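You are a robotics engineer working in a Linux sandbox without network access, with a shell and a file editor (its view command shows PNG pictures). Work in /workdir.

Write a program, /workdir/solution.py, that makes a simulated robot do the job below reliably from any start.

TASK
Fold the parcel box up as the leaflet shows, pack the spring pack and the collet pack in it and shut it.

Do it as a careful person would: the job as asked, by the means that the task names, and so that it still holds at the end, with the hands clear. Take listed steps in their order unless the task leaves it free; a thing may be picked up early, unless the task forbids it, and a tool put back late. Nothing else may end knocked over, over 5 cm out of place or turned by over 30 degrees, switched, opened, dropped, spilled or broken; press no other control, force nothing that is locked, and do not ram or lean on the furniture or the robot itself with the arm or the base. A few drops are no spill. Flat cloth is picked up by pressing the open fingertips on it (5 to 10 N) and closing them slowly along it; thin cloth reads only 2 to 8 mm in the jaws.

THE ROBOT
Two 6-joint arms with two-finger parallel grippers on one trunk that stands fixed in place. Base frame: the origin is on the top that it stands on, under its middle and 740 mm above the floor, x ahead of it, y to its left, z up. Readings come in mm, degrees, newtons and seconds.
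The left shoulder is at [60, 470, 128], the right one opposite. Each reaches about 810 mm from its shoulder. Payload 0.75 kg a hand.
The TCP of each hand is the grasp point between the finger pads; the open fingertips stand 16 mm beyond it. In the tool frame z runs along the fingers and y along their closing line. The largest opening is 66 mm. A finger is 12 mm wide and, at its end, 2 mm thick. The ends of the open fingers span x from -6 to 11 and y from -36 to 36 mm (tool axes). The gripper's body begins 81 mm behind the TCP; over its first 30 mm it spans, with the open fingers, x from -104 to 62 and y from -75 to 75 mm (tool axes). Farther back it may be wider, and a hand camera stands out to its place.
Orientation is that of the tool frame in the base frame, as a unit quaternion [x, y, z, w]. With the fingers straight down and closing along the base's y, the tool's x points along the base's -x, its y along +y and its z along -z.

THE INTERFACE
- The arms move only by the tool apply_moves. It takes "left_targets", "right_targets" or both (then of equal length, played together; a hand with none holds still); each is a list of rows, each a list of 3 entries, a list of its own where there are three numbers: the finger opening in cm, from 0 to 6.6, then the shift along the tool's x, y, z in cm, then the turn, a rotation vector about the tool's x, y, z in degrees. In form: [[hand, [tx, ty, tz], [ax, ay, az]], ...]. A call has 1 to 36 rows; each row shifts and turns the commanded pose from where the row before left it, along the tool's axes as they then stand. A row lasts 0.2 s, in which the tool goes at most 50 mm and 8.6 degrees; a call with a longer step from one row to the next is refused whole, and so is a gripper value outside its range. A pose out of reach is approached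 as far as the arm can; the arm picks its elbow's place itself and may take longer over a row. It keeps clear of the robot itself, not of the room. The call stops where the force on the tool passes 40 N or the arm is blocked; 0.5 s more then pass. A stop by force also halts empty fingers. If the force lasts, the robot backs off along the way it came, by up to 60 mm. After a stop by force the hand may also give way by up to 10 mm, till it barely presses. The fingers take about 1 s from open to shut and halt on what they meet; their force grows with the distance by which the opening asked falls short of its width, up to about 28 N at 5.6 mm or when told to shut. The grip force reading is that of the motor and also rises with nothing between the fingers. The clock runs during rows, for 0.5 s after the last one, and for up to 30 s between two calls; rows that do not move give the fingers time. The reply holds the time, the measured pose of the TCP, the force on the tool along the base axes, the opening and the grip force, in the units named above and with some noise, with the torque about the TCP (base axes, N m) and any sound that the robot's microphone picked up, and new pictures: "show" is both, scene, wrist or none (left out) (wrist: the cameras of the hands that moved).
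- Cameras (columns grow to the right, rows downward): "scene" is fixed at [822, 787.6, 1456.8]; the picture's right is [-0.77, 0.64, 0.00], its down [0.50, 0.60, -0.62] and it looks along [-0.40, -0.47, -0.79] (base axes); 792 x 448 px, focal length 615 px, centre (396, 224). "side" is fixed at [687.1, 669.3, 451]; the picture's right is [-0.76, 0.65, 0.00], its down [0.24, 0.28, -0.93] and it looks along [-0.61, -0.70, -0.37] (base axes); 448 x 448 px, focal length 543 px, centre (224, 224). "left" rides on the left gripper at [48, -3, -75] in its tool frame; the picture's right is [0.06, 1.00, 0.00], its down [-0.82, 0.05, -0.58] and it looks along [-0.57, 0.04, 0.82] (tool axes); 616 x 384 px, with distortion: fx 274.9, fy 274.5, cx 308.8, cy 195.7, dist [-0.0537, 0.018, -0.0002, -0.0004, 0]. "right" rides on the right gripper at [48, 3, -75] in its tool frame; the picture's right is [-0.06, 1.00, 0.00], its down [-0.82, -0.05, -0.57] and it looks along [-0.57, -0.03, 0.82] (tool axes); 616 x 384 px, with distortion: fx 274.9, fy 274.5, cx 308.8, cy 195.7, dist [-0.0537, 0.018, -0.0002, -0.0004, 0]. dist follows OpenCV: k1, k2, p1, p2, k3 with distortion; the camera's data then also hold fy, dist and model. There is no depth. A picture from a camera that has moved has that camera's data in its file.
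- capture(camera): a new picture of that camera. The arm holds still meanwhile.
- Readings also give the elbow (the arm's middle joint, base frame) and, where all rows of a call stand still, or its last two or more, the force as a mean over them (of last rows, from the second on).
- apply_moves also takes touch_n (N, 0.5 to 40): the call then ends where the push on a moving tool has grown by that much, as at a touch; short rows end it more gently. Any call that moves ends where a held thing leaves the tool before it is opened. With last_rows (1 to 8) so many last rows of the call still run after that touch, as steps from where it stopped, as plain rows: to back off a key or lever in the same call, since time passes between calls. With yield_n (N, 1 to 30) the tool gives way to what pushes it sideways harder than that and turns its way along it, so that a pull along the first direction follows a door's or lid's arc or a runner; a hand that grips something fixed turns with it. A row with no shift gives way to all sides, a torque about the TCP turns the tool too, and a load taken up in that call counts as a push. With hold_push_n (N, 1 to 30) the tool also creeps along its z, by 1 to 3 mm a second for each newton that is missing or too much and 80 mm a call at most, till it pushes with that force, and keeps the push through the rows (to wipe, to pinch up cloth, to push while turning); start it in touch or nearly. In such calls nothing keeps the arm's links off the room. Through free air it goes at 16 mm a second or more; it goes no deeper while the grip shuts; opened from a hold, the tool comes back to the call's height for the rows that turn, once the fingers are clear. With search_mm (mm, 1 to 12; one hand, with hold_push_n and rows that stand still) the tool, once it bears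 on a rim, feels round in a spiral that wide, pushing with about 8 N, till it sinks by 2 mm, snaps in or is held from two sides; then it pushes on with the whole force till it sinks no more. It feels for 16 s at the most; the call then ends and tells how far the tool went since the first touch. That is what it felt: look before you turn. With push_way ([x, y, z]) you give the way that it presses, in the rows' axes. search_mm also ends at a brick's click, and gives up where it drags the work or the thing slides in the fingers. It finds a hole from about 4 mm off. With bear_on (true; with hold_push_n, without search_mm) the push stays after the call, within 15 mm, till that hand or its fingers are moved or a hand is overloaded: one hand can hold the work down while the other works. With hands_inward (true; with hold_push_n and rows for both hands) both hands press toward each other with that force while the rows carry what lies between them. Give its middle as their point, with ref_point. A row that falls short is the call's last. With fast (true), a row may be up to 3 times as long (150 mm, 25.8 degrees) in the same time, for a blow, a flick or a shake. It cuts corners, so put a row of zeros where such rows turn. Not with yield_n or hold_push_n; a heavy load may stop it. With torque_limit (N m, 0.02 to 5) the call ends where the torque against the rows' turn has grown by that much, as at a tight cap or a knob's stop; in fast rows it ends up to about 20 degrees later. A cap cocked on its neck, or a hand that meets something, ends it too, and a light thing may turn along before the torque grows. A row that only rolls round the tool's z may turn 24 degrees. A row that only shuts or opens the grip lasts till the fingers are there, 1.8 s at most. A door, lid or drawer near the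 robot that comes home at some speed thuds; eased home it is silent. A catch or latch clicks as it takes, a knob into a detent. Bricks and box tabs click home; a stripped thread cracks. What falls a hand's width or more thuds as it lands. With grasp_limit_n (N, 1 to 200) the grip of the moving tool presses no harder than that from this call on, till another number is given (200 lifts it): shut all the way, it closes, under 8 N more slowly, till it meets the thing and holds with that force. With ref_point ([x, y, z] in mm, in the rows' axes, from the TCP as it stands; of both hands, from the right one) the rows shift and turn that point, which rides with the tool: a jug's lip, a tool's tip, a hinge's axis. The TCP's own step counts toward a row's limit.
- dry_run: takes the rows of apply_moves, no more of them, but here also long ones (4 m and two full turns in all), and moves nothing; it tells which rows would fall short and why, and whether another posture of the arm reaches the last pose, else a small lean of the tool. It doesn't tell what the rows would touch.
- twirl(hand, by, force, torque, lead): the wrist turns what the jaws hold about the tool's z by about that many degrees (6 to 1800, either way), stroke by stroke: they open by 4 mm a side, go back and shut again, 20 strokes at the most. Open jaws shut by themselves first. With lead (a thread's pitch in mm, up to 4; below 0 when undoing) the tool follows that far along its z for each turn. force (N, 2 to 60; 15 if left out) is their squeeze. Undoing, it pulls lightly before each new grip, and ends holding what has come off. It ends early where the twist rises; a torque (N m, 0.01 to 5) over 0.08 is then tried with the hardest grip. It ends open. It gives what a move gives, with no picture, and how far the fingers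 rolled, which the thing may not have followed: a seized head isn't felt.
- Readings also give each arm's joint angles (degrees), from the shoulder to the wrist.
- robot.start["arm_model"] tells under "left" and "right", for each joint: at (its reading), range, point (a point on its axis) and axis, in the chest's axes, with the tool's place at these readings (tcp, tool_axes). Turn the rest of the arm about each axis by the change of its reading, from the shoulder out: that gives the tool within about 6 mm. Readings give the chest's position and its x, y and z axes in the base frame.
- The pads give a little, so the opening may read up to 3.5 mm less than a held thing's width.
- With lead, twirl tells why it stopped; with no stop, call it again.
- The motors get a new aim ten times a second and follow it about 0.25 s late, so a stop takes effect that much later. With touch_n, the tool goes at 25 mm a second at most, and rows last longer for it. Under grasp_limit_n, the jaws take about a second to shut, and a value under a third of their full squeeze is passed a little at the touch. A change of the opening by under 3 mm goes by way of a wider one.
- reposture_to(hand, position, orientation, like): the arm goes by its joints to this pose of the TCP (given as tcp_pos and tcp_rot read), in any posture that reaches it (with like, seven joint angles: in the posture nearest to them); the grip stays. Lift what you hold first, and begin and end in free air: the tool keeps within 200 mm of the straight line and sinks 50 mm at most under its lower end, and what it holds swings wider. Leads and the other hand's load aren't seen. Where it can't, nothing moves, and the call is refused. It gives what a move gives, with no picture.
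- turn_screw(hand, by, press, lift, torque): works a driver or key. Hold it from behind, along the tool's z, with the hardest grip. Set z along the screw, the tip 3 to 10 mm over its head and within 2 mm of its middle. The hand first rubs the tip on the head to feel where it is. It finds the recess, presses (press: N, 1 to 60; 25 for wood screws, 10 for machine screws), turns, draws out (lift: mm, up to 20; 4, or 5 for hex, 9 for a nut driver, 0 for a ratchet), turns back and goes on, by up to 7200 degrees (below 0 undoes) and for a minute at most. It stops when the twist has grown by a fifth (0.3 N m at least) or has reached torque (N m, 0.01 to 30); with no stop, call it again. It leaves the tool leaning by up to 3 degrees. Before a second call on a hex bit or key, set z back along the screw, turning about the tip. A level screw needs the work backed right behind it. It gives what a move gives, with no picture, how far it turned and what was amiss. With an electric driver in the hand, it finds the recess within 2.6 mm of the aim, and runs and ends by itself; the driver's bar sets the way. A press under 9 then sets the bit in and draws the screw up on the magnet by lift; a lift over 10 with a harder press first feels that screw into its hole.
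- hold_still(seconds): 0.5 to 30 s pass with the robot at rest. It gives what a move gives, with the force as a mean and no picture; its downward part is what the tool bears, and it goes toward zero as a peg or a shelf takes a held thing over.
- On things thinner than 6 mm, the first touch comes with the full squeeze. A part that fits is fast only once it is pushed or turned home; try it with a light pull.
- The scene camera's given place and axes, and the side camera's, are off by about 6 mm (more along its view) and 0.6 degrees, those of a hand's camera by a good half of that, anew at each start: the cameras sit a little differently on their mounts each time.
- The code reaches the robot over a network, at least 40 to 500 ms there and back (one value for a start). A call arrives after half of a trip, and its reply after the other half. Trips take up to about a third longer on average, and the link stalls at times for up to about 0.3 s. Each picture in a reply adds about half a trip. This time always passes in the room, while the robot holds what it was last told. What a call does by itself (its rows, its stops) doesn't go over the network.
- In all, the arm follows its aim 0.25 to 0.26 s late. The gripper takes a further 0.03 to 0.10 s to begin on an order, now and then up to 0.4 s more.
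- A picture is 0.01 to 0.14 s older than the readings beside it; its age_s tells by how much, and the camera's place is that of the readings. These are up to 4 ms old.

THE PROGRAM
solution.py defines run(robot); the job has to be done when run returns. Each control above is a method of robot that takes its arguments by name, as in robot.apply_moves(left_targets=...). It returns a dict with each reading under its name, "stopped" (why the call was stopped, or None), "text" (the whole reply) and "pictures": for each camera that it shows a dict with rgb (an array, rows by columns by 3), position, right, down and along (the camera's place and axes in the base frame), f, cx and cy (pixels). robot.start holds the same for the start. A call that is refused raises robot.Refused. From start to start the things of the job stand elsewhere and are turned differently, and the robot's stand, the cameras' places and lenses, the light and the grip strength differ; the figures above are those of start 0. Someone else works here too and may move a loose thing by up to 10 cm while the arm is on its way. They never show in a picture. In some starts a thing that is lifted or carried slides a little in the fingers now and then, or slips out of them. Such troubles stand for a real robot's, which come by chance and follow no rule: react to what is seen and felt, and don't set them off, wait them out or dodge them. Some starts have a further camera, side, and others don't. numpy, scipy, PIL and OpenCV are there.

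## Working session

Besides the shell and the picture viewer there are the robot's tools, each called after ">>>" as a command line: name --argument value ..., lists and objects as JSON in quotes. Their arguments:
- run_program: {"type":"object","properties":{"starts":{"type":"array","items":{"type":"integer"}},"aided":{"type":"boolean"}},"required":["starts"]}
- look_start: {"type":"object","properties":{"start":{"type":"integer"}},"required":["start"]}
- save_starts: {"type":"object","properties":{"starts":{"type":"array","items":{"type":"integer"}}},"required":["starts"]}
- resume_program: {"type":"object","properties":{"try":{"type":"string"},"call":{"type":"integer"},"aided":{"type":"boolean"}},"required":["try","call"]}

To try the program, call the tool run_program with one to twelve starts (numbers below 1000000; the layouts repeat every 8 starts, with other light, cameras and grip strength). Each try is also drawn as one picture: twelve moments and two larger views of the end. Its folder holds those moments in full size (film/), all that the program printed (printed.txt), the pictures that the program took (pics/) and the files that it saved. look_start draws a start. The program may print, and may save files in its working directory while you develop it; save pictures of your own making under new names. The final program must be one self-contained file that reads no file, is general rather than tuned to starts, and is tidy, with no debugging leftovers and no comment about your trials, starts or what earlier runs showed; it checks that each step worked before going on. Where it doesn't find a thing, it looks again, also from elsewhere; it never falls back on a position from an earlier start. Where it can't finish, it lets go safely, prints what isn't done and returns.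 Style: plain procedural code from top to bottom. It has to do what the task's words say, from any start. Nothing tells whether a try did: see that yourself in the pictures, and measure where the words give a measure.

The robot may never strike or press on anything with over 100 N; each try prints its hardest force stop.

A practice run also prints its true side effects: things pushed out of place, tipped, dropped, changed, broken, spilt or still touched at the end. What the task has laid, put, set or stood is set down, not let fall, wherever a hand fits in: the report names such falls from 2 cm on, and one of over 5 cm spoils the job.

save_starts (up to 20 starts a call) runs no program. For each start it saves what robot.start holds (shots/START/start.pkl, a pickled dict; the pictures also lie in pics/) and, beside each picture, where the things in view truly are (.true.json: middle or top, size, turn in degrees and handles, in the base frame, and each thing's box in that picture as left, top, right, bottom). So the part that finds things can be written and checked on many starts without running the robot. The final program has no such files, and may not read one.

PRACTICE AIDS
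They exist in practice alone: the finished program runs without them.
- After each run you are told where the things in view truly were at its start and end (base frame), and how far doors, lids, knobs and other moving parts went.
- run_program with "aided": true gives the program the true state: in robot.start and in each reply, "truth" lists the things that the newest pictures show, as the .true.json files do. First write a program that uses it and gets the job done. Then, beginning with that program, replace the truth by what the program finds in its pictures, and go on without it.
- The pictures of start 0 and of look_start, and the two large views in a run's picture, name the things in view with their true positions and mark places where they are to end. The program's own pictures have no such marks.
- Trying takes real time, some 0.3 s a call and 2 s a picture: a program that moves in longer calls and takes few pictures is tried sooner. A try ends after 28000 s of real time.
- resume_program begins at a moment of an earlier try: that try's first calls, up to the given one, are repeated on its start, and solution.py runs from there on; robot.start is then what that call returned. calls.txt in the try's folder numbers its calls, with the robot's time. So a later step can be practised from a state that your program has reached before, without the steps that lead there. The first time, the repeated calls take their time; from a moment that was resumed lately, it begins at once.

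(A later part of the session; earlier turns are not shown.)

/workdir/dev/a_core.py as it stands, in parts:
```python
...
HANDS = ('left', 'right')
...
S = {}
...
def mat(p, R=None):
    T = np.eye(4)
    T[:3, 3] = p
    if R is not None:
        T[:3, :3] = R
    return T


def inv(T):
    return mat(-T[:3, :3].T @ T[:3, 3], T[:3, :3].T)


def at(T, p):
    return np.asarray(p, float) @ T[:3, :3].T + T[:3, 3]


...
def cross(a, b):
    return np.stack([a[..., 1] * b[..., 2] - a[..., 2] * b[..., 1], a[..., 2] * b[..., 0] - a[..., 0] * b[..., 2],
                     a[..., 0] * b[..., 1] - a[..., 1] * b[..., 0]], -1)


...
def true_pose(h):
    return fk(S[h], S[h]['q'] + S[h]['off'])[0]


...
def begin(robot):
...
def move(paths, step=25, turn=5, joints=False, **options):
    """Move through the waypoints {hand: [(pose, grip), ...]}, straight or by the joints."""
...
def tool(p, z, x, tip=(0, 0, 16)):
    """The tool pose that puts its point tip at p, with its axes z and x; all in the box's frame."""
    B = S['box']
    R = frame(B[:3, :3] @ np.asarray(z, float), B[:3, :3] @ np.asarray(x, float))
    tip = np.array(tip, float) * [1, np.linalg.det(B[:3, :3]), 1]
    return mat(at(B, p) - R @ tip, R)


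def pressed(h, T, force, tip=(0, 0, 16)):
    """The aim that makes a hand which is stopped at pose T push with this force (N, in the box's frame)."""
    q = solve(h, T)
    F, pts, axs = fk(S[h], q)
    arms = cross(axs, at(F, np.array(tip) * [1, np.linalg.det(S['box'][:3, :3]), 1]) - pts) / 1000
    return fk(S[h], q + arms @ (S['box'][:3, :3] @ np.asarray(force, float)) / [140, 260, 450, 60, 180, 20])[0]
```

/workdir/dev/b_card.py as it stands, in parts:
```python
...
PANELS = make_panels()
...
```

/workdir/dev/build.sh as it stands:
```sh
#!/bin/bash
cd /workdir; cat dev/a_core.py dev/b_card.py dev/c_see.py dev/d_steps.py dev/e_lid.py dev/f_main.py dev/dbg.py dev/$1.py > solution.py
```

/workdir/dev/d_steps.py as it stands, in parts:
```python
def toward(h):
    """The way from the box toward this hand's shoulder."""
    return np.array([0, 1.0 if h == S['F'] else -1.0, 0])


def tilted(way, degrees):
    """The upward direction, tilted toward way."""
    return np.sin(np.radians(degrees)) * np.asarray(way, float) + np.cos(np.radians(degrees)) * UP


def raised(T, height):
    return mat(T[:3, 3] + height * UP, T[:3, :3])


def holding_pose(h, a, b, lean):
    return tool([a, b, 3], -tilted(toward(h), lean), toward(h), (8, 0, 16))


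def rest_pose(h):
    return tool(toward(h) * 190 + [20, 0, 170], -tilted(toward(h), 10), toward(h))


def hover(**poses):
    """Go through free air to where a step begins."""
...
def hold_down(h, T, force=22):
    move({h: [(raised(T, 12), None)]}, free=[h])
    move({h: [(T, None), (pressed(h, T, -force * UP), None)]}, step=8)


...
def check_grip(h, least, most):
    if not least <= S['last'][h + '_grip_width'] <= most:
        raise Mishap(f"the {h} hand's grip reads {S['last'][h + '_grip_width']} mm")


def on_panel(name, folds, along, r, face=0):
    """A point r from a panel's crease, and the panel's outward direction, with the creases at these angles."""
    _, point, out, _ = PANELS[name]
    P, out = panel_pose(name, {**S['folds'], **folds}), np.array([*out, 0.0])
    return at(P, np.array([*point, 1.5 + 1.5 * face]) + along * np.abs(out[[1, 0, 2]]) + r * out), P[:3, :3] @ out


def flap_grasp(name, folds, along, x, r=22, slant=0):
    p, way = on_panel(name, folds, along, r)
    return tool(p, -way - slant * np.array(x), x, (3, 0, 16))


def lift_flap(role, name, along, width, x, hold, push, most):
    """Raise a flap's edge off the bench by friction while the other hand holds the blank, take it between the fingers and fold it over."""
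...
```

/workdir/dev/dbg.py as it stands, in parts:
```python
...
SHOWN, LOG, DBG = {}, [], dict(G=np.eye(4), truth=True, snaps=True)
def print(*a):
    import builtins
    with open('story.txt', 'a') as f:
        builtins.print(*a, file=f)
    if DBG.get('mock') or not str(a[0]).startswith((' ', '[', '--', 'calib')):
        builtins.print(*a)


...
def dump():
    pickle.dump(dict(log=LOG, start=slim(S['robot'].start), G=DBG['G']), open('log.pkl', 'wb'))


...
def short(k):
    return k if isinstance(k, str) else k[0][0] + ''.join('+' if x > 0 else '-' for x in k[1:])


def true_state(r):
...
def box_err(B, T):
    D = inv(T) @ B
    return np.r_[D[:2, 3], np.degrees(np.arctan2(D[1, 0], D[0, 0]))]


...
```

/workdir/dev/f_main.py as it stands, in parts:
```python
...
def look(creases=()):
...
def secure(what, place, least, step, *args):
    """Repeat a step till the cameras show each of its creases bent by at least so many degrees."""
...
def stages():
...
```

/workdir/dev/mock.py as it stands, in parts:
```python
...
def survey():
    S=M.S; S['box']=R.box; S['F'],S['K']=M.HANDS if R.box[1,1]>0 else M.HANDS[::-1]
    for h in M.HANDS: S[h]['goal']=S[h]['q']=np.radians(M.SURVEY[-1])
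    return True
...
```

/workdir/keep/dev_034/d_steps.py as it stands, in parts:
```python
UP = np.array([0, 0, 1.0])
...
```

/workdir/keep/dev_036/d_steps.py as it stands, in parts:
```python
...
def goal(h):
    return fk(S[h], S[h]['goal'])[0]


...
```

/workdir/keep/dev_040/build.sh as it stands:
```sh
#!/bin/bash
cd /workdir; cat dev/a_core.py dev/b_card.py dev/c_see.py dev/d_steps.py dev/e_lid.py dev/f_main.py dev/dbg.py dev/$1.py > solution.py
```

View /workdir/start0/pics/000_side.png

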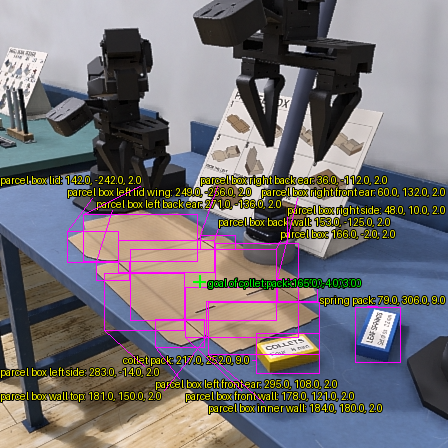

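```bash
cd /workdir; ls runs | tail -20; cat runs/044*/story.txt | cut -c1-170 | head -90; sed -n '/^def lift_flap/,/^def slide_blank/p' keep/dev_040/d_steps.py
```

```text
036_start21
036_start22
036_start23
037_start23
038_start24
038_start27
038_start29
038_start31
039_start24
040_start24
040_start27
041_start24
041_start29
041_start31
042_start24
042_start31
043_start24
043_start31
044_start24
044_start31
calibrated 7 [164.3  -3.1] [-0.  -0.2  0.2  1.4 -1.  -0.3] [-1.  -0.2  0.1  1.8  1.7  0.5]
[10] t=48 look [164.6  -3.4] err[ 0.5 -0.3  0. ] moved[-0.1 -0.  -0. ] |
[20] t=67 look [168.6 -24.5] err[0.3 0.  0.3] moved[ 3.3  0.5 -2.3] |
 -- 18 6 3
 s+ touch tip r -0.5 n 0.7 F[24.  3.  8.] [-0.   0.3 -0. ]
 s+ up tip r -0.2 n 0.9 F[20. -1. -5.] s+=2.8 [-0.6  0.1 -0.2]
 s+ 15 tip r -0.4 n 0.9 F[14. -8. -1.] s+=2.0 [-0.8  0.1 -0. ]
 s+ 25 tip r -0.6 n 1.2 F[13. -7. -0.] s+=2.4 [-0.8  0.1 -0. ]
 s+ 32 tip r -0.6 n 1.0 F[13. -8. -1.] s+=1.9 [-1.2  0.1 -0. ]
 s+ off tip r 10.4 n 8.6 F[ 6.  9. -1.] s+=0.7 [-1.4  0.1 -0.2]
 -- 18 5 15
 s+ touch tip r -0.9 n 0.1 F[18. -5. 17.] [-0.8  0.4 -0.5]
 s+ up tip r -0.6 n 0.0 F[16. -6. -4.] s+=3.2 [-1.  -0.  -0.6]
 s+ 15 tip r -0.5 n 0.2 F[ 12. -11.  -0.] s+=1.8 [-1.2 -0.  -0.6]
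 s+ 25 tip r -0.6 n 0.4 F[13. -9. -0.] s+=2.0 [-1.2 -0.  -0.6]
 s+ 32 tip r -1.4 n-1.3 F[ 10. -10.  -1.] s+=3.5 [-1.2 -0.  -0.6]
 s+ off tip r 10.6 n 8.8 F[ 6.  9. -2.] s+=1.3 [-1.2 -0.  -0.6]
 -- 24 5 15
 s+ touch tip r -0.7 n-0.3 F[28.  2. 20.] s+=1.1 [-1.  -0.2 -0.5]
 s+ up tip r -0.3 n-0.5 F[21. -6. -5.] s+=2.6 [-3.8 -0.2 -1.2]
 s+ 15 tip r -0.6 n-0.4 F[ 15. -11.  -2.] s+=1.7 [-6.8  0.5 -0.8]
 s+ 25 tip r -0.9 n-0.2 F[ 14. -11.   2.] s+=2.1 [-6.8  0.5 -0.8]
 s+ 32 tip r -5.7 n-5.4 F[ 10. -10.  -1.] s+=8.8 [-6.8  0.7 -0.6]
 s+ off tip r 15.5 n 8.9 F[ 4.  7. -1.] s+=1.2 [-6.8  0.7 -0.6]
[52] t=132 look [159.4 -23.6] err[ 0.4 -0.1  0. ] moved[ 0.1 -0.1 -0.1] |
[62] t=152 look [211.8 -19.1] err[0.5 0.1 0.1] moved[ 0.4  0.8 -1.7] |
the right hand cannot reach its place
calibrated 7 [154.7   9.2] [ 0.7 -0.4  0.3 -2.1  0.3  1.2] [-0.9  0.4 -0.1  2.8  1.2  4.1]
[10] t=46 look [154.4   9.3] err[-0.3 -0.2 -0.1] moved[-0.1  0.1  0.1] |
[20] t=63 look [165.3  26.6] err[-0.4 -0.1  0.1] moved[ 0.7 -1.4  0.3] |
 -- 18 6 3
 s+ touch tip r -0.7 n 0.1 F[21.  1.  8.] [-0.1 -0.4  0. ]
 s+ up tip r -0.9 n 0.5 F[18. -3. -5.] s+=5.7 [-0.5 -0.2 -0.3]
 s+ 15 tip r -0.5 n 0.1 F[13. -8. -1.] s+=2.6 [-0.9 -0.2 -0.3]
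 s+ 25 tip r -0.7 n 0.8 F[ 11. -10.  -0.] s+=1.6 [-0.9 -0.2 -0.3]
 s+ 32 tip r -0.9 n 0.7 F[11. -9. -1.] s+=1.4 [-0.9 -0.2 -0.3]
 s+ off tip r 10.4 n14.5 F[ 7.  9. -2.] s+=1.3 [-0.9 -0.2 -0.3]
 -- 18 5 15
 s+ touch tip r -0.6 n-0.9 F[20.  0. 18.] s+=1.2 [-1.2 -0.4 -0.9]
 s+ up tip r -1.0 n-0.8 F[18. -3. -6.] s+=4.7 [-1.4 -0.4 -0.9]
 s+ 15 tip r -0.9 n-0.7 F[ 11. -10.  -2.] s+=2.7 [-1.4 -0.4 -0.9]
 s+ 25 tip r -1.4 n-0.7 F[ 11. -11.  -1.] s+=2.6 [-1.4 -0.4 -0.9]
 s+ 32 tip r -3.3 n-3.3 F[ 8. -9. -1.] s+=5.6 [-1.4 -0.4 -0.9]
 s+ off tip r 10.9 n14.5 F[ 6. 10. -2.] s+=0.8 [-1.4 -0.4 -0.9]
[44] t=108 look [163.1  27.2] err[-0.2 -0.1  0.1] moved[-0.1 -0.1  0. ] |
[54] t=126 look [212.1  19.9] err[ 0.1 -0.2  0.2] moved[ 1.   0.3 -0.6] |
the left hand cannot reach its place
def lift_flap(role, name, along, width, x, hold, push, lifted, swept, most=36):
    """Raise a flap's edge off the bench by friction while the other hand holds the blank, and take it between the fingers."""
    helper = 'F' if role == 'K' else 'K'
    h, other = S[role], S[helper]
    out = np.array([*PANELS[name][2], 0.0])
    sign = np.sign(np.cross(-UP, x) @ out)
    span = at(inv(S['box']), hold[:3, 3]) - on_panel(name, lifted(0), along, width)[0]
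    aim = (span - (span @ out) * out) * [1, 1, 0] / abs(span @ out)

    def finger(folds, r, lean, gap=66, force=0, down=0):
        (p, way), tip = on_panel(name, folds, along, r), (3, sign * gap / 2, 16)
        T = tool(p, -tilted(out, lean), x, tip)
        return (pressed(h, T, force * (aim - way) - down * UP, tip) if force else T), gap

    def holding(force):
        return [(pressed(other, hold, force / 2 * (out - aim) - 22 * UP), 0)]

    hover(**{role: (raised(finger(lifted(0), width + 5, 0)[0], 90), 66), helper: (raised(hold, 90), 0)})
    move({h: [finger(lifted(12), width + 6, 8)]}, free=[h])
    hold_down(other, hold)
    move({h: [finger(lifted(0), width + 5, 8), finger(lifted(-5), width + 4, 8)]}, step=8)
    move({h: [finger(lifted(-4), width, 8, force=push + 4, down=4)], other: holding(push)}, step=5)
    move({h: [finger(lifted(t), width, min(20, 8 + 0.6 * t), force=push, down=-2) for t in range(0, most + 1, 6)]}, step=2, turn=2)
    snap('lifted')
    move({h: [finger(lifted(most), width + 7, 20), finger(lifted(10), width + 10, 16), finger(lifted(0), width + 6, 16)], other: holding(0)}, step=6)
    move({h: [finger(swept(0), width - 2, 16, force=0.4 * push)] +
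             [finger(swept(t), width - 2 - t / 4, 16 - t / 13, 66 - t / 2, force=push * max(0, 0.4 - t / 150)) for t in range(10, 81, 10)]}, step=6)
    snap('swept')
    grasp = flap_grasp(name, swept(80), along, x)
    move({h: [(grasp, 14), (grasp, 0)]}, step=6, rest=3)
    check_grip(h, 0.8, 6)
    move({other: [(hold, 0), (raised(hold, 60), 0), (rest_pose(other), 66)]})


def fold_side(s):
    name, h, b = ('side', s), S['K'], -72
    x = toward(h)
    hold = holding_pose(S['F'], max(-25 * s, 155 - S['box'][0, 3]), b + 35, 34)
    lift_flap('K', name, b, 53.1, x, hold, 20, lambda t: {name: t}, lambda t: {name: t})
    move({h: [(flap_grasp(name, {name: t}, b, x), 0) for t in [*range(90, 141, 10), *range(130, 79, -10)]]}, step=6)
    move({h: [(None, 40)]}, rest=3)
    move({h: [(raised(goal(h), 80), None)]})
    S['folds'][name] = 70


def slide_blank(to):
```

```bash
cd /workdir; python3 - <<'E'
import re
s=open('dev/d_steps.py').read()
a=s.index('def lift_flap'); b=s.index('def slide_blank')
new='''def lift_flap(role, name, along, width, x, hold, push, lean, upright, most):
    """Work a fingertip under a flap's edge while the other hand holds the blank, take the flap between the fingers and fold it over."""
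    helper = 'F' if role == 'K' else 'K'
    h, other = S[role], S[helper]
    out = np.array([*PANELS[name][2], 0.0])
    sign = np.sign(np.cross(-UP, x) @ out)

    def finger(angle, r, lean=lean, gap=66, force=0, down=0):
        (p, way), tip = on_panel(name, {name: angle}, along, width + r, -1), (3, sign * gap / 2, 16)
        T = tool(p, -tilted(out, lean), x, tip)
        return (pressed(h, T, -force * way - down * UP, tip) if force else T), gap

    def grasp(angle):
        return flap_grasp(name, {name: angle}, along, x, width - 31)

    def holding(force):
        return [(pressed(other, hold, force / 3 * out - 22 * UP), 0)]

    hover(**{role: (raised(finger(0, 7, 5)[0], 90), 66), helper: (hold @ mat([0, 0, -90]), 0)})
    move({h: [finger(12, 7, 5)]}, free=[h])
    hold_down(other, hold)
    move({h: [finger(0, 7, 5), finger(-2, 6, 5)]}, step=8)
    move({h: [finger(-2, 0, 5, force=push, down=down) for down in (2, 18)], other: holding(push)}, step=5)
    edge('touch', h, name, along, width, sign)  # DEBUG
    move({h: [finger(3, 0, 8, force=push, down=-2), finger(5, 0, force=push + 3, down=-2)]}, step=3, turn=2)
    edge('rolled', h, name, along, width, sign)  # DEBUG
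    move({h: [finger(t, 0, force=push, down=-2) for t in range(10, 41, 5)]}, step=3)
    edge('lifted', h, name, along, width, sign)  # DEBUG
    move({h: [finger(40, 7), finger(12, 10), finger(2, 6)], other: holding(0)}, step=6)
    move({h: [finger(t, -2 - t / 4, np.interp(t, [0, upright], [lean, 90 - upright]), 66 - t / 2, max(0, 7 - t / 8)) for t in np.linspace(2, upright, 9)]}, step=6)
    edge('swept', h, name, along, width, sign)  # DEBUG
    move({h: [(grasp(upright), 14), (grasp(upright), 0)]}, step=6, rest=3)
    check_grip(h, 0.8, 6)
    move({other: [(hold, 0), (hold @ mat([0, 0, -90]), 0), (rest_pose(other), 66)]})
    move({h: [(grasp(t), 0) for t in [*range(upright, most, 10), *range(most, 79, -10)]]}, step=6)
    move({h: [(None, 40)]}, rest=3)
    move({h: [(raised(goal(h), 80), None)]})
    S['folds'][name] = most / 2


def fold_side(s):
    hold = holding_pose(S['F'], max(-25 * s, 155 - S['box'][0, 3]), -37, 34)
    lift_flap('K', ('side', s), -72, 53.1, toward(S['K']), hold, 18, 25 + 7 * s, 80, 140)


def crease_top():
    """Fold the inner wall over, so that it stands off the front wall."""
    lift_flap('F', 'top', 0, 58.4, np.array([-1.0, 0, 0]), holding_pose(S['K'], 0, 117, 50), 15, 38, 66, 134)


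'''
open('dev/d_steps.py','w').write(s[:a]+new+s[b:])
s=open('dev/dbg.py').read()
s+='''

def edge(tag, h, name, along, width, sign):
    if DBG.get('mock'):
        return
    B, f, things = true_state(S['last'])
    if name not in f:
        return
    out = np.array([*PANELS[name][2], 0.0])
    e, way = on_panel(name, f, along, width, -1)
    n = np.cross(np.cross(out, UP), way)
    p = at(inv(S['box'] if B is None else B) @ true_pose(h), np.array([3, sign * S[h]['grip'] / 2 * np.linalg.det(S['box'][:3, :3]), 16]))
    F = lambda h: (np.array(S["last"][h + "_wrist_force"]) @ S["box"][:3, :3]).round()
    print(f'  {short(name)} {tag} r{(p - e) @ way:5.1f} n{(p - e) @ n:4.1f} F{F(h)} H{F([k for k in HANDS if k != h][0])}', *[f'{short(k)}={v:.0f}' for k, v in f.items() if abs(v) > 0.6 and (k == name or isinstance(k, str))], '' if B is None else box_err(B, S['box']))
'''
open('dev/dbg.py','w').write(s)
E
dev/build.sh exp10; python3 dev/mock.py 0; python3 dev/mock.py 7
```

```text
-- far side
13 lift_flap:676 l.rail-r.rail=10
14 lift_flap:676 l.rail-r.rail=9
15 lift_flap:677 l.rail-r.rail=9
16 lift_flap:678 l.rail-r.rail=9
17 lift_flap:680 l.rail-r.rail=9
-- near side
38 lift_flap:676 l.rail-r.rail=10
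39 lift_flap:676 l.rail-r.rail=10
40 lift_flap:677 l.rail-r.rail=9
41 lift_flap:678 l.rail-r.rail=9
42 lift_flap:680 l.rail-r.rail=10 r.rail-mast=19 r.big-mast=20
43 lift_flap:682 r.rail-mast=20 r.big-mast=20
44 lift_flap:684 r.big-mast=11 r.rail-mast=18
45 lift_flap:685 r.rail-mast=19 r.big-mast=18
-- ear
66 fold_ear:738 l.big-mast=19
-- ear
-- ear
-- ear
-- top
102 lift_flap:685 l.rail-r.big=12
-- front
-- roll
-- back
-- wing
184 crease_wing:914 r.rail-flap=7
-- wing
193 crease_wing:911 r.big-behind=10 r.wrist-behind=12
-- flap
-- spring
-- collet
-- wings
228 tuck_wings:1010 r.fing-flap=-0
-- shut
246 tuck_flap:1050 l.rail-lid=7 l.rail-flap=7 l.cam-flap=7
247 tuck_flap:1052 l.rail-lid=7 l.rail-flap=7 l.cam-flap=7
calls 248 time 665
-- far side
13 lift_flap:676 l.rail-r.rail=10
14 lift_flap:676 l.rail-r.rail=9
15 lift_flap:677 l.rail-r.rail=9
16 lift_flap:678 l.rail-r.rail=9
17 lift_flap:680 l.rail-r.rail=9 l.rail-leaflet=0 l.wrist-leaflet=0 l.fing-leaflet=11 l.motor-leaflet=14 l.arm-leaflet=20
18 lift_flap:682 l.rail-leaflet=0 l.motor-leaflet=15 l.wrist-leaflet=0 l.fing-leaflet=13 l.arm-leaflet=21
19 lift_flap:684 l.rail-leaflet=0 l.wrist-leaflet=0 l.motor-leaflet=7 l.fing-leaflet=5 l.arm-leaflet=14
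20 lift_flap:685 l.rail-leaflet=0 l.motor-leaflet=12 l.wrist-leaflet=0 l.fing-leaflet=9 l.arm-leaflet=18
-- near side
38 lift_flap:676 l.rail-r.rail=10
39 lift_flap:676 l.rail-r.rail=10
40 lift_flap:677 l.rail-r.rail=9
41 lift_flap:678 l.rail-r.rail=9
42 lift_flap:680 l.rail-r.rail=10 l.rail-mast=19 l.big-mast=20
43 lift_flap:682 l.rail-mast=20 l.big-mast=20
44 lift_flap:684 l.big-mast=11 l.rail-mast=18
45 lift_flap:685 l.rail-mast=19 l.big-mast=18
-- ear
66 fold_ear:738 r.big-mast=19
-- ear
-- ear
-- ear
88 fold_ear:735 l.rail-leaflet=12
89 fold_ear:737 l.rail-leaflet=17 l.big-leaflet=17
90 fold_ear:738 l.big-leaflet=18
-- top
102 lift_flap:685 l.big-r.rail=12
-- front
-- roll
131 stand_side:782 l.rail-leaflet=13
132 stand_side:784 l.rail-leaflet=17
133 stand_side:786 l.rail-leaflet=17
-- back
-- wing
179 crease_wing:909 l.big-leaflet=18
184 crease_wing:914 l.rail-flap=7
-- wing
-- flap
-- spring
-- collet
220 put_pack:971 r.rail-base=0
221 put_pack:972 r.rail-base=0
222 put_pack:975 r.rail-base=0
-- wings
228 tuck_wings:1010 l.fing-flap=1
230 tuck_wings:1012 l.rail-leaflet=17
237 tuck_wings:1022 l.rail-leaflet=19 l.wrist-leaflet=21
-- shut
246 tuck_flap:1050 r.rail-lid=7 r.rail-flap=7 r.cam-flap=7
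247 tuck_flap:1052 r.rail-lid=7 r.rail-flap=7 r.cam-flap=7
calls 248 time 666
```

```bash
cd /workdir; sed -i "s/hold, 18, 25 + 7 \* s, 80, 140)/hold, 18, 16, 80, 140)/" dev/d_steps.py; dev/build.sh exp10; python3 dev/mock.py 7 | sed -n 1,20p; cat > dev/exp13.py <<'E'


def run(robot):
    begin(robot)
    DBG['snaps'] = False
    try:
        survey()
        look()
        for what, *step in stages():
            if what in ('far side', 'near side', 'top'):
                print('--', what)
                secure(what, *step)
    except (Stuck, Mishap) as e:
        print('STUCK', e)
    finally:
        dump()
E
dev/build.sh exp13
```

```text
-- far side
13 lift_flap:676 l.rail-r.rail=10
14 lift_flap:676 l.rail-r.rail=9
15 lift_flap:677 l.rail-r.rail=9
16 lift_flap:678 l.rail-r.rail=9
17 lift_flap:680 l.rail-r.rail=9 l.rail-leaflet=22
19 lift_flap:684 l.rail-leaflet=15
20 lift_flap:685 l.rail-leaflet=19
-- near side
38 lift_flap:676 l.rail-r.rail=10
39 lift_flap:676 l.rail-r.rail=10
40 lift_flap:677 l.rail-r.rail=9
41 lift_flap:678 l.rail-r.rail=9
42 lift_flap:680 l.rail-r.rail=10 l.rail-mast=21
43 lift_flap:682 l.rail-mast=21
44 lift_flap:684 l.big-mast=16 l.rail-mast=19
45 lift_flap:685 l.rail-mast=19
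-- ear
66 fold_ear:738 r.big-mast=19
-- ear
```

>>> run_program --starts '[24,31,29]' --aided true

```text
start 24: the program ran to its end; ended at 573 s after 221 calls; force stops 0; side effects: none; picture: runs/045_start24/film.png
truly, at the start (base frame, mm): parcel box middle [166.0, -2.0, 2.0], turned 174.0 degrees; spring pack middle [79.0, 306.0, 9.0], turned -155.0 degrees; parcel box inside top [165.0, -4.0, 3.0], turned 174.0 degrees; collet pack middle [217.0, 252.0, 9.0], turned 161.0 degrees; parcel box left side middle [283.0, -14.0, 2.0], turned to 0.0 degrees (shut 90.0, open 0.0); parcel box left front ear middle [295.0, 108.0, 2.0], turned to -0.0 degrees (shut 90.0, open 0.0); parcel box left back ear middle [271.0, -136.0, 2.0], turned to 0.0 degrees (shut 90.0, open 0.0); parcel box front wall middle [178.0, 121.0, 2.0], turned to -0.0 degrees (shut 90.0, open 0.0); parcel box wall top middle [181.0, 150.0, 2.0], turned to -0.0 degrees (shut 90.0, open 0.0); parcel box back wall middle [153.0, -125.0, 2.0], turned to -0.0 degrees (shut 90.0, open 0.0); parcel box inner wall middle [184.0, 180.0, 2.0], turned to -0.0 degrees (shut 90.0, open 0.0); parcel box right side middle [48.0, 10.0, 2.0], turned to 0.0 degrees (shut 90.0, open 0.0); parcel box left lid wing middle [249.0, -256.0, 2.0], turned to 0.0 degrees (shut 90.0, open 0.0); parcel box right front ear middle [60.0, 132.0, 2.0], turned to -0.0 degrees (shut 90.0, open 0.0); parcel box right back ear middle [36.0, -112.0, 2.0], turned to 0.0 degrees (shut 90.0, open 0.0); parcel box lid middle [142.0, -242.0, 2.0], turned to 0.0 degrees (shut 90.0, open 0.0)
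truly, at the end (base frame, mm): parcel box middle [217.0, -22.0, 2.0], turned -177.0 degrees; spring pack middle [79.0, 306.0, 9.0], turned -155.0 degrees; parcel box inside top [217.0, -24.0, 3.0], turned -177.0 degrees; collet pack middle [216.0, 252.0, 9.0], turned 161.0 degrees; parcel box inner wall middle [209.0, 160.0, 2.0], turned to 0.6 degrees (shut 90.0, open 0.0); parcel box wall top middle [211.0, 131.0, 2.0], turned to 0.7 degrees (shut 90.0, open 0.0); parcel box lid middle [228.0, -263.0, 2.0], turned to 0.1 degrees (shut 90.0, open 0.0); parcel box left front ear middle [314.0, 105.0, 26.0], turned to -0.8 degrees (shut 90.0, open 0.0); parcel box left back ear middle [325.0, -140.0, 26.0], turned to -0.8 degrees (shut 90.0, open 0.0); parcel box back wall middle [223.0, -145.0, 2.0], turned to -0.1 degrees (shut 90.0, open 0.0); parcel box front wall middle [212.0, 101.0, 2.0], turned to 0.0 degrees (shut 90.0, open 0.0); parcel box right back ear middle [120.0, -149.0, 26.0], turned to -0.6 degrees (shut 90.0, open 0.0); parcel box left lid wing middle [336.0, -262.0, 2.0], turned to 0.1 degrees (shut 90.0, open 0.0); parcel box right front ear middle [110.0, 96.0, 26.0], turned to -0.6 degrees (shut 90.0, open 0.0); parcel box right lid wing middle [120.0, -272.0, 2.0], turned to 0.1 degrees (shut 90.0, open 0.0); parcel box lid flap middle [233.0, -377.0, 2.0], turned to 0.2 degrees (shut 90.0, open 0.0)
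truly, parts that move: parcel box left side turns from 90 (shut) to 0 (open) degrees: 0 at the start, 0 to 79.5 on the way, 66.3 at the end; parcel box left front ear turns from 90 (shut) to 0 (open) degrees: -0 at the start, -1 to -0 on the way, -0.8 at the end; parcel box left back ear turns from 90 (shut) to 0 (open) degrees: 0 at the start, -1 to 0.1 on the way, -0.8 at the end; parcel box front wall turns from 90 (shut) to 0 (open) degrees: -0 at the start, -0.1 to 0.3 on the way, 0 at the end; parcel box wall top turns from 90 (shut) to 0 (open) degrees: -0 at the start, -0.2 to 7.1 on the way, 0.7 at the end; parcel box back wall turns from 90 (shut) to 0 (open) degrees: -0 at the start, -0.1 to 0.2 on the way, -0.1 at the end; parcel box inner wall turns from 90 (shut) to 0 (open) degrees: -0 at the start, -0.3 to 6.1 on the way, 0.6 at the end; parcel box right side turns from 90 (shut) to 0 (open) degrees: 0 at the start, 0 to 79.5 on the way, 66.6 at the end
far side: the right hand's grip reads 0.0 mm
near side: the right hand's grip reads 0.1 mm
near side: the right hand's grip reads 0.0 mm
top: the left hand's grip reads 0.0 mm
top: the left hand's grip reads 0.0 mm
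top: the left hand's grip reads 0.1 mm
STUCK top

start 31: the program ran to its end; ended at 183 s after 76 calls; force stops 2, the hardest at 40 N; side effects: none; picture: runs/045_start31/film.png
truly, at the start (base frame, mm): parcel box middle [158.0, 7.0, 2.0], turned -3.0 degrees; spring pack middle [270.0, -292.0, 9.0], turned -15.0 degrees; parcel box inside top [158.0, 8.0, 3.0], turned -3.0 degrees; collet pack middle [34.0, -340.0, 9.0], turned 22.0 degrees; parcel box lid flap middle [174.0, 361.0, 2.0], turned to 0.0 degrees (shut 90.0, open 0.0); parcel box right lid wing middle [276.0, 246.0, 2.0], turned to 0.0 degrees (shut 90.0, open 0.0); parcel box inner wall middle [150.0, -176.0, 2.0], turned to -0.0 degrees (shut 90.0, open 0.0); parcel box right front ear middle [270.0, -121.0, 2.0], turned to -0.0 degrees (shut 90.0, open 0.0); parcel box lid middle [168.0, 248.0, 2.0], turned to 0.0 degrees (shut 90.0, open 0.0); parcel box wall top middle [151.0, -146.0, 2.0], turned to -0.0 degrees (shut 90.0, open 0.0); parcel box front wall middle [152.0, -117.0, 2.0], turned to -0.0 degrees (shut 90.0, open 0.0); parcel box right back ear middle [281.0, 124.0, 2.0], turned to 0.0 degrees (shut 90.0, open 0.0)
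truly, at the end (base frame, mm): parcel box middle [159.0, 23.0, 2.0], turned 1.0 degrees; spring pack middle [270.0, -292.0, 9.0], turned -15.0 degrees; parcel box inside top [159.0, 25.0, 3.0], turned 1.0 degrees; collet pack middle [34.0, -340.0, 9.0], turned 22.0 degrees; parcel box inner wall middle [162.0, -159.0, 2.0], turned to 0.0 degrees (shut 90.0, open 0.0); parcel box wall top middle [162.0, -130.0, 2.0], turned to -0.0 degrees (shut 90.0, open 0.0); parcel box lid middle [154.0, 265.0, 2.0], turned to -0.0 degrees (shut 90.0, open 0.0); parcel box back wall middle [156.0, 147.0, 2.0], turned to 0.0 degrees (shut 90.0, open 0.0); parcel box front wall middle [161.0, -100.0, 2.0], turned to 0.3 degrees (shut 90.0, open 0.0); parcel box right lid wing middle [262.0, 270.0, 2.0], turned to 0.1 degrees (shut 90.0, open 0.0); parcel box right back ear middle [274.0, 148.0, 2.0], turned to 0.1 degrees (shut 90.0, open 0.0); parcel box right front ear middle [279.0, -97.0, 2.0], turned to -0.1 degrees (shut 90.0, open 0.0); parcel box left lid wing middle [46.0, 266.0, 2.0], turned to 0.1 degrees (shut 90.0, open 0.0); parcel box left front ear middle [43.0, -101.0, 2.0], turned to 0.0 degrees (shut 90.0, open 0.0); parcel box left back ear middle [38.0, 144.0, 2.0], turned to 0.3 degrees (shut 90.0, open 0.0); parcel box lid flap middle [152.0, 378.0, 2.0], turned to 0.0 degrees (shut 90.0, open 0.0)
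truly, parts that move: parcel box lid flap turns from 90 (shut) to 0 (open) degrees: 0 at the start, 0 to 0.1 on the way, 0 at the end; parcel box right lid wing turns from 90 (shut) to 0 (open) degrees: 0 at the start, 0 to 0.1 on the way, 0.1 at the end; parcel box inner wall turns from 90 (shut) to 0 (open) degrees: -0 at the start, -0 to -0 on the way, 0 at the end; parcel box right front ear turns from 90 (shut) to 0 (open) degrees: -0 at the start, -0.1 to -0 on the way, -0.1 at the end; parcel box lid turns from 90 (shut) to 0 (open) degrees: 0 at the start, -0.1 to 0 on the way, -0 at the end; parcel box wall top turns from 90 (shut) to 0 (open) degrees: -0 at the start, -0.1 to -0 on the way, -0 at the end; parcel box front wall turns from 90 (shut) to 0 (open) degrees: -0 at the start, -0 to 0.3 on the way, 0.3 at the end; parcel box right back ear turns from 90 (shut) to 0 (open) degrees: 0 at the start, 0 to 0.1 on the way, 0.1 at the end
far side: the left hand's grip reads 0.0 mm
STOP stopped in row 5 (right hand): the force on the tool passed its limit at 40 N (the readings are from after the stop); the commanded pose is now the measured one []
far side: stopped in row 5 (right hand): the force on the tool passed its limit at 40 N (the readings are from after the stop); the commanded pose is now the measured one
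STOP stopped in row 4 (right hand): the force on the tool passed its limit at 40 N (the readings are from after the stop); the commanded pose is now the measured one []
far side: stopped in row 4 (right hand): the force on the tool passed its limit at 40 N (the readings are from after the stop); the commanded pose is now the measured one
STUCK far side

start 29: the program ran to its end; ended at 282 s after 117 calls; force stops 1, the hardest at 40 N; side effects: none; picture: runs/045_start29/film.png
truly, at the start (base frame, mm): parcel box middle [212.0, 14.0, 2.0], turned -169.0 degrees; spring pack middle [4.0, 331.0, 9.0], turned 149.0 degrees; parcel box inside top [212.0, 12.0, 3.0], turned -169.0 degrees; collet pack middle [189.0, 345.0, 9.0], turned -164.0 degrees; parcel box lid flap middle [280.0, -334.0, 2.0], turned to 0.0 degrees (shut 90.0, open 0.0); parcel box left front ear middle [304.0, 157.0, 2.0], turned to -0.0 degrees (shut 90.0, open 0.0); parcel box inner wall middle [177.0, 193.0, 2.0], turned to -0.0 degrees (shut 90.0, open 0.0); parcel box left lid wing middle [364.0, -206.0, 2.0], turned to 0.0 degrees (shut 90.0, open 0.0); parcel box wall top middle [182.0, 164.0, 2.0], turned to -0.0 degrees (shut 90.0, open 0.0); parcel box lid middle [258.0, -223.0, 2.0], turned to 0.0 degrees (shut 90.0, open 0.0); parcel box front wall middle [188.0, 135.0, 2.0], turned to -0.0 degrees (shut 90.0, open 0.0); parcel box right lid wing middle [153.0, -247.0, 2.0], turned to 0.0 degrees (shut 90.0, open 0.0); parcel box left side middle [328.0, 36.0, 2.0], turned to 0.0 degrees (shut 90.0, open 0.0); parcel box right front ear middle [72.0, 111.0, 2.0], turned to -0.0 degrees (shut 90.0, open 0.0); parcel box left back ear middle [351.0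, -84.0, 2.0], turned to 0.0 degrees (shut 90.0, open 0.0); parcel box back wall middle [235.0, -107.0, 2.0], turned to -0.0 degrees (shut 90.0, open 0.0)
truly, at the end (base frame, mm): parcel box middle [242.0, -24.0, 2.0], turned -175.0 degrees; spring pack middle [4.0, 331.0, 9.0], turned 149.0 degrees; parcel box inside top [242.0, -26.0, 3.0], turned -175.0 degrees; collet pack middle [189.0, 345.0, 9.0], turned -164.0 degrees; parcel box inner wall middle [227.0, 158.0, 2.0], turned to -0.1 degrees (shut 90.0, open 0.0); parcel box wall top middle [230.0, 129.0, 2.0], turned to -0.2 degrees (shut 90.0, open 0.0); parcel box lid middle [261.0, -265.0, 2.0], turned to -0.0 degrees (shut 90.0, open 0.0); parcel box left front ear middle [334.0, 106.0, 26.0], turned to -1.0 degrees (shut 90.0, open 0.0); parcel box front wall middle [232.0, 99.0, 2.0], turned to 0.2 degrees (shut 90.0, open 0.0); parcel box back wall middle [252.0, -147.0, 2.0], turned to 0.0 degrees (shut 90.0, open 0.0); parcel box left back ear middle [354.0, -138.0, 26.0], turned to -1.0 degrees (shut 90.0, open 0.0); parcel box left lid wing middle [369.0, -260.0, 2.0], turned to 0.2 degrees (shut 90.0, open 0.0); parcel box right lid wing middle [154.0, -277.0, 2.0], turned to 0.3 degrees (shut 90.0, open 0.0); parcel box right back ear middle [134.0, -156.0, 4.0], turned to 0.5 degrees (shut 90.0, open 0.0); parcel box right front ear middle [114.0, 89.0, 3.0], turned to 0.0 degrees (shut 90.0, open 0.0); parcel box lid flap middle [270.0, -378.0, 2.0], turned to 0.3 degrees (shut 90.0, open 0.0)
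truly, parts that move: parcel box lid flap turns from 90 (shut) to 0 (open) degrees: 0 at the start, 0 to 0.3 on the way, 0.3 at the end; parcel box left front ear turns from 90 (shut) to 0 (open) degrees: -0 at the start, -1.1 to 0.1 on the way, -1 at the end; parcel box inner wall turns from 90 (shut) to 0 (open) degrees: -0 at the start, -0.1 to -0 on the way, -0.1 at the end; parcel box left lid wing turns from 90 (shut) to 0 (open) degrees: 0 at the start, 0 to 0.2 on the way, 0.2 at the end; parcel box wall top turns from 90 (shut) to 0 (open) degrees: -0 at the start, -0.2 to -0 on the way, -0.2 at the end; parcel box lid turns from 90 (shut) to 0 (open) degrees: 0 at the start, -0.2 to 0 on the way, -0 at the end; parcel box front wall turns from 90 (shut) to 0 (open) degrees: -0 at the start, -0 to 0.2 on the way, 0.2 at the end; parcel box right lid wing turns from 90 (shut) to 0 (open) degrees: 0 at the start, 0 to 0.3 on the way, 0.3 at the end
near side: the right hand's grip reads 0.0 mm
STOP stopped in row 5 (left hand): the force on the tool passed its limit at 40 N (the readings are from after the stop); the commanded pose is now the measured one []
near side: stopped in row 5 (left hand): the force on the tool passed its limit at 40 N (the readings are from after the stop); the commanded pose is now the measured one
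ASTRAY right (np.float64(6.153653328592937), np.float64(0.4724655673422694))
near side: the right hand's grip reads 0.0 mm
STUCK near side
```

```bash
cd /workdir; for s in 24 31 29; do cut -c1-130 runs/045_start$s/story.txt | grep -v '^STOP\|swept'; done
```

```text
calibrated 7 [164.3  -3.2] [-0.  -0.3  0.2  1.4 -0.9 -0.3] [-1.  -0.2  0.   1.8  1.7  0.4]
[10] t=48 look [164.4  -3.5] err[ 0.3 -0.3  0. ] moved[-0.1 -0.  -0. ] |
-- far side
[20] t=67 look [167.4 -25.1] err[ 0.1 -0.3  0.2] moved[ 2.3  0.1 -1.7] |
  s+ touch r -0.5 n 0.4 F[23.  4. 26.] H[-8. -1. 24.] [-0.4  0.1  0.3]
  s+ rolled r -0.3 n 0.5 F[ 16. -11.  -1.] H[-10.   1.  25.] s+=3 [-1.4 -0.2 -0.2]
  s+ lifted r-33.9 n22.2 F[ 5.  7. -2.] H[-8. -0. 23.] [-1.4 -0.2 -0.2]
far side: the right hand's grip reads 0.0 mm
    in fold_side:698 lift_flap:688 check_grip:641
[41] t=120 look [165.8 -25.6] err[ 0.5 -0.1  0.1] moved[-2.  -0.7 -0.6] s+:1/nan |
  s+ touch r -0.4 n-0.5 F[22.  1. 23.] H[-7.  2. 24.] s+=1 [-0.   0.1 -0.1]
  s+ rolled r -0.6 n-0.5 F[ 16. -10.  -0.] H[-9.  2. 26.] s+=4 [-1.6 -0.1 -0.4]
  s+ lifted r -8.0 n-4.1 F[13.  5.  1.] H[-9.  2. 25.] s+=46 [-1.6 -0.1 -0.4]
[58] t=170 look [165.5 -25.2] err[ 0.5 -0.3  0.1] moved[-0.4  0.7 -0.3] s+:66/nan |
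-- near side
[68] t=190 look [222.8 -31.9] err[0.5 0.2 0.2] moved[-1.8 -0.  -1.1] |
  s- touch r -0.5 n 0.6 F[-23.   2.  24.] H[ 6.  4. 25.] [ 0.2 -0.1  0.1]
  s- rolled r -0.5 n 0.8 F[-18.  -7.  -2.] H[10.  4. 25.] s-=4 [4.8 0.6 1.2]
  s- lifted r-26.1 n31.6 F[ 1. -0. -5.] H[ 8.  3. 25.] [4.8 0.6 1.2]
near side: the right hand's grip reads 0.1 mm
    in fold_side:698 lift_flap:688 check_grip:641
[89] t=243 look [227.6 -32.1] err[ 0.  -0.   0.1] moved[5.3 0.1 1.5] s-:-0/nan |
  s- touch r -0.5 n 0.5 F[-22.  -1.  25.] H[ 8.  0. 27.] [ 0.1 -0.1  0. ]
  s- rolled r -0.3 n 0.6 F[-19.   2.   0.] H[11.  0. 24.] s-=5 [4.9 0.9 1.4]
  s- lifted r-24.4 n31.3 F[-0. -0. -4.] H[ 9.  1. 26.] s-=1 [4.9 0.7 1.4]
near side: the right hand's grip reads 0.0 mm
    in fold_side:698 lift_flap:688 check_grip:641
[110] t=295 look [232.8 -31.3] err[ 0.2 -0.2  0.3] moved[5.  0.9 1.2] s-:3/nan |
[120] t=314 look [228.7 -30. ] err[-0.2  0.1  0.4] moved[2.9 1.9 1.5] |
  s- touch r -1.2 n-2.5 F[-19.   0.  27.] H[ 6.  5. 24.] s-=4 [-0.5 -0.   0.2]
  s- rolled r -1.8 n-2.3 F[-17.   3.  -2.] H[10.  2. 23.] s-=11 [3.8 0.4 1.7]
  s- lifted r -2.7 n-1.2 F[-9.  0. -4.] H[ 9.  4. 25.] s-=42 [3.9 0.2 1.7]
[137] t=362 look [230.1 -33.8] err[ 0.9 -0.3  0.1] moved[ 0.2 -3.3 -0.3] s-:65/nan |
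-- top
[147] t=381 look [215.9 -18.6] err[-0.1  0.4  0.3] moved[3. 1. 1.] |
  top touch r -0.9 n-0.1 F[ 2.  8. 18.] H[ 0. -3. 15.] [-0.4 -6.3  0. ]
  top rolled r -3.2 n11.0 F[ 4. -6. -4.] H[-0. -2. 14.] top=1 inner=1 [ 0.5 -7.5  0.5]
  top lifted r -8.0 n35.9 F[ 0.  1. -6.] H[-0. -2. 16.] top=1 inner=1 [ 0.5 -7.5  0.5]
top: the left hand's grip reads 0.0 mm
    in crease_top:703 lift_flap:688 check_grip:641
[168] t=439 look [216.6 -26.8] err[ 0.  -0.5  0. ] moved[ 0.5 -7.3  0.6] top:3/1 front:-1/0 |
  top touch r -0.8 n-0.9 F[ 2. 13. 23.] H[-0. -3. 17.] inner=1 top=1 [-0.1 -3.7  0.1]
  top rolled r -2.3 n 3.8 F[ 4. -7. -5.] H[-1. -2. 15.] inner=6 top=7 [ 1.2 -6.4  1. ]
  top lifted r -9.4 n35.3 F[ 0.  0. -5.] H[-1. -1. 16.] [ 1.2 -6.4  1. ]
top: the left hand's grip reads 0.0 mm
    in crease_top:703 lift_flap:688 check_grip:641
[189] t=496 look [218.  -32.8] err[-0.2 -0.1  0. ] moved[ 1.4 -6.4  0.9] top:0/1 front:-0/0 |
[199] t=515 look [213.8 -17.1] err[0.4 0.2 0.2] moved[0.4 2.7 0.7] |
  top touch r -0.7 n-0.3 F[ 3.  9. 22.] H[-2. -5. 16.] [ 0.7 -3.7  0.5]
  top rolled r -2.1 n 3.8 F[ 3. -2. -4.] H[-2. -4. 16.] inner=5 top=6 [ 2.1 -6.6  1.2]
  top lifted r -9.3 n37.8 F[ 1. -0. -6.] H[-1. -3. 16.] top=1 [ 2.1 -6.6  1.2]
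top: the left hand's grip reads 0.1 mm
    in crease_top:703 lift_flap:688 check_grip:641
[220] t=572 look [215.8 -24.2] err[ 0.5 -0.3  0.1] moved[ 1.9 -6.7  1.2] top:2/1 front:-1/0 |
STUCK top
calibrated 7 [154.8   9.4] [ 0.7 -0.3  0.4 -2.1  0.3  1.2] [-0.9  0.4 -0.2  2.8  1.2  4.1]
[10] t=47 look [154.7   9.5] err[-0.  -0.1 -0. ] moved[-0.1  0.1  0.1] |
-- far side
[20] t=64 look [164.8  27.2] err[-0.3 -0.2  0. ] moved[ 0.1 -2.   0.6] |
  s+ touch r -0.7 n-0.2 F[23.  4. 22.] H[-9.  1. 23.] [-0.2  0.1  0. ]
  s+ rolled r -1.0 n 0.5 F[ 14. -11.   0.] H[-10.   3.  24.] s+=3 [-1.4 -0.3 -0.3]
  s+ lifted r-33.0 n25.2 F[ 6.  9. -2.] H[-7.  0. 23.] [-1.4 -0.3 -0.3]
far side: the left hand's grip reads 0.0 mm
    in fold_side:698 lift_flap:688 check_grip:641
[41] t=114 look [163.4  27.5] err[-0.3 -0.1 -0.2] moved[-1.3 -0.3 -0.3] s+:-0/nan |
  s+ touch r -1.3 n-0.2 F[20. -2. 19.] H[-9.  1. 21.] [-0.1  0.1  0. ]
far side: stopped in row 5 (right hand): the force on the tool passed its limit at 40 N (the readings are from after the stop); th
    in fold_side:698 lift_flap:680 move:270 play:229
[58] t=149 look [160.1  26.3] err[ 0.  -0.3  0. ] moved[-3.7  1.4 -0.9] s+:1/nan |
  s+ touch r -1.1 n-0.9 F[24.  4. 23.] H[-8.  4. 26.] s+=1 [-0.2 -0.3  0.1]
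far side: stopped in row 4 (right hand): the force on the tool passed its limit at 40 N (the readings are from after the stop); th
    in fold_side:698 lift_flap:680 move:270 play:229
[75] t=183 look [155.8  26.5] err[-0.3 -0.5  0.2] moved[-4.  -0.  -0.6] s+:1/nan |
STUCK far side
calibrated 7 [205.9  11.5] [-0.   0.5  0.2  0.5  1.2 -0.9] [ 0.6  0.   0.5 -2.2  0.7 -3.6]
[10] t=46 look [205.7  11.6] err[-0.1  0.1  0. ] moved[-0.  0. -0.] |
-- far side
[20] t=65 look [194.3 -25. ] err[-0.3  0.2 -0.1] moved[ 2.6 -0.2  2.2] |
  s+ touch r -0.8 n-2.1 F[20. -0. 14.] H[-8. -1. 22.] [-1.  -0.5 -0.7]
  s+ rolled r -1.3 n-2.1 F[ 11. -11.  -1.] H[-8.  1. 23.] s+=8 [-2.4 -0.4 -0.9]
  s+ lifted r -2.3 n-1.4 F[14.  2. -1.] H[-8. -1. 21.] s+=42 [-2.5 -0.2 -0.9]
[37] t=113 look [194.4 -25.5] err[-0.5  0.3  0.1] moved[ 0.3 -0.7 -0. ] s+:65/nan |
-- near side
[47] t=130 look [225.9 -30.5] err[-0.4  0.3  0.1] moved[2.3 1.2 0.7] |
  s- touch r -0.9 n-0.4 F[-22.   0.  28.] H[10. -4. 23.] [0.6 0.7 0.3]
  s- rolled r -0.8 n-0.1 F[-18.   3.  -2.] H[12. -2. 22.] s-=5 [6.2 1.7 1.7]
  s- lifted r-22.5 n32.2 F[ 0.  1. -6.] H[ 9. -0. 24.] [6.  1.5 1.8]
near side: the right hand's grip reads 0.0 mm
    in fold_side:698 lift_flap:688 check_grip:641
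[68] t=180 look [231.9 -29.4] err[-0.4 -0.2  0. ] moved[6.  1.6 1.8] s-:-0/nan |
[78] t=197 look [225.9 -30.3] err[-0.3  0.2  0.1] moved[0.3 1.5 1.3] |
  s- touch r -0.8 n-0.5 F[-22.  -3.  27.] H[ 9. -5. 25.] [-0.2  0.2  0. ]
near side: stopped in row 5 (left hand): the force on the tool passed its limit at 40 N (the readings are from after the stop); th
    in fold_side:698 lift_flap:680 move:270 play:229
ASTRAY right (np.float64(6.153653328592937), np.float64(0.4724655673422694))
[95] t=232 look [230.3 -28.6] err[-0.2  0.2 -0. ] moved[4.4 1.6 1.5] s-:0/nan |
  s- touch r -0.2 n-0.7 F[-21.   2.  25.] H[ 6. -0. 23.] [0.7 0.7 0.2]
  s- rolled r -0.8 n-0.3 F[-17.   3.  -5.] H[10.  0. 23.] s-=6 [5.8 1.7 2.1]
  s- lifted r-20.0 n31.8 F[-1.  0. -4.] H[ 8.  1. 24.] s-=4 [5.8 1.7 2.1]
near side: the right hand's grip reads 0.0 mm
    in fold_side:698 lift_flap:688 check_grip:641
[116] t=282 look [235.9 -26.4] err[0.  0.1 0. ] moved[5.4 2.1 1.8] s-:4/nan |
STUCK near side
```

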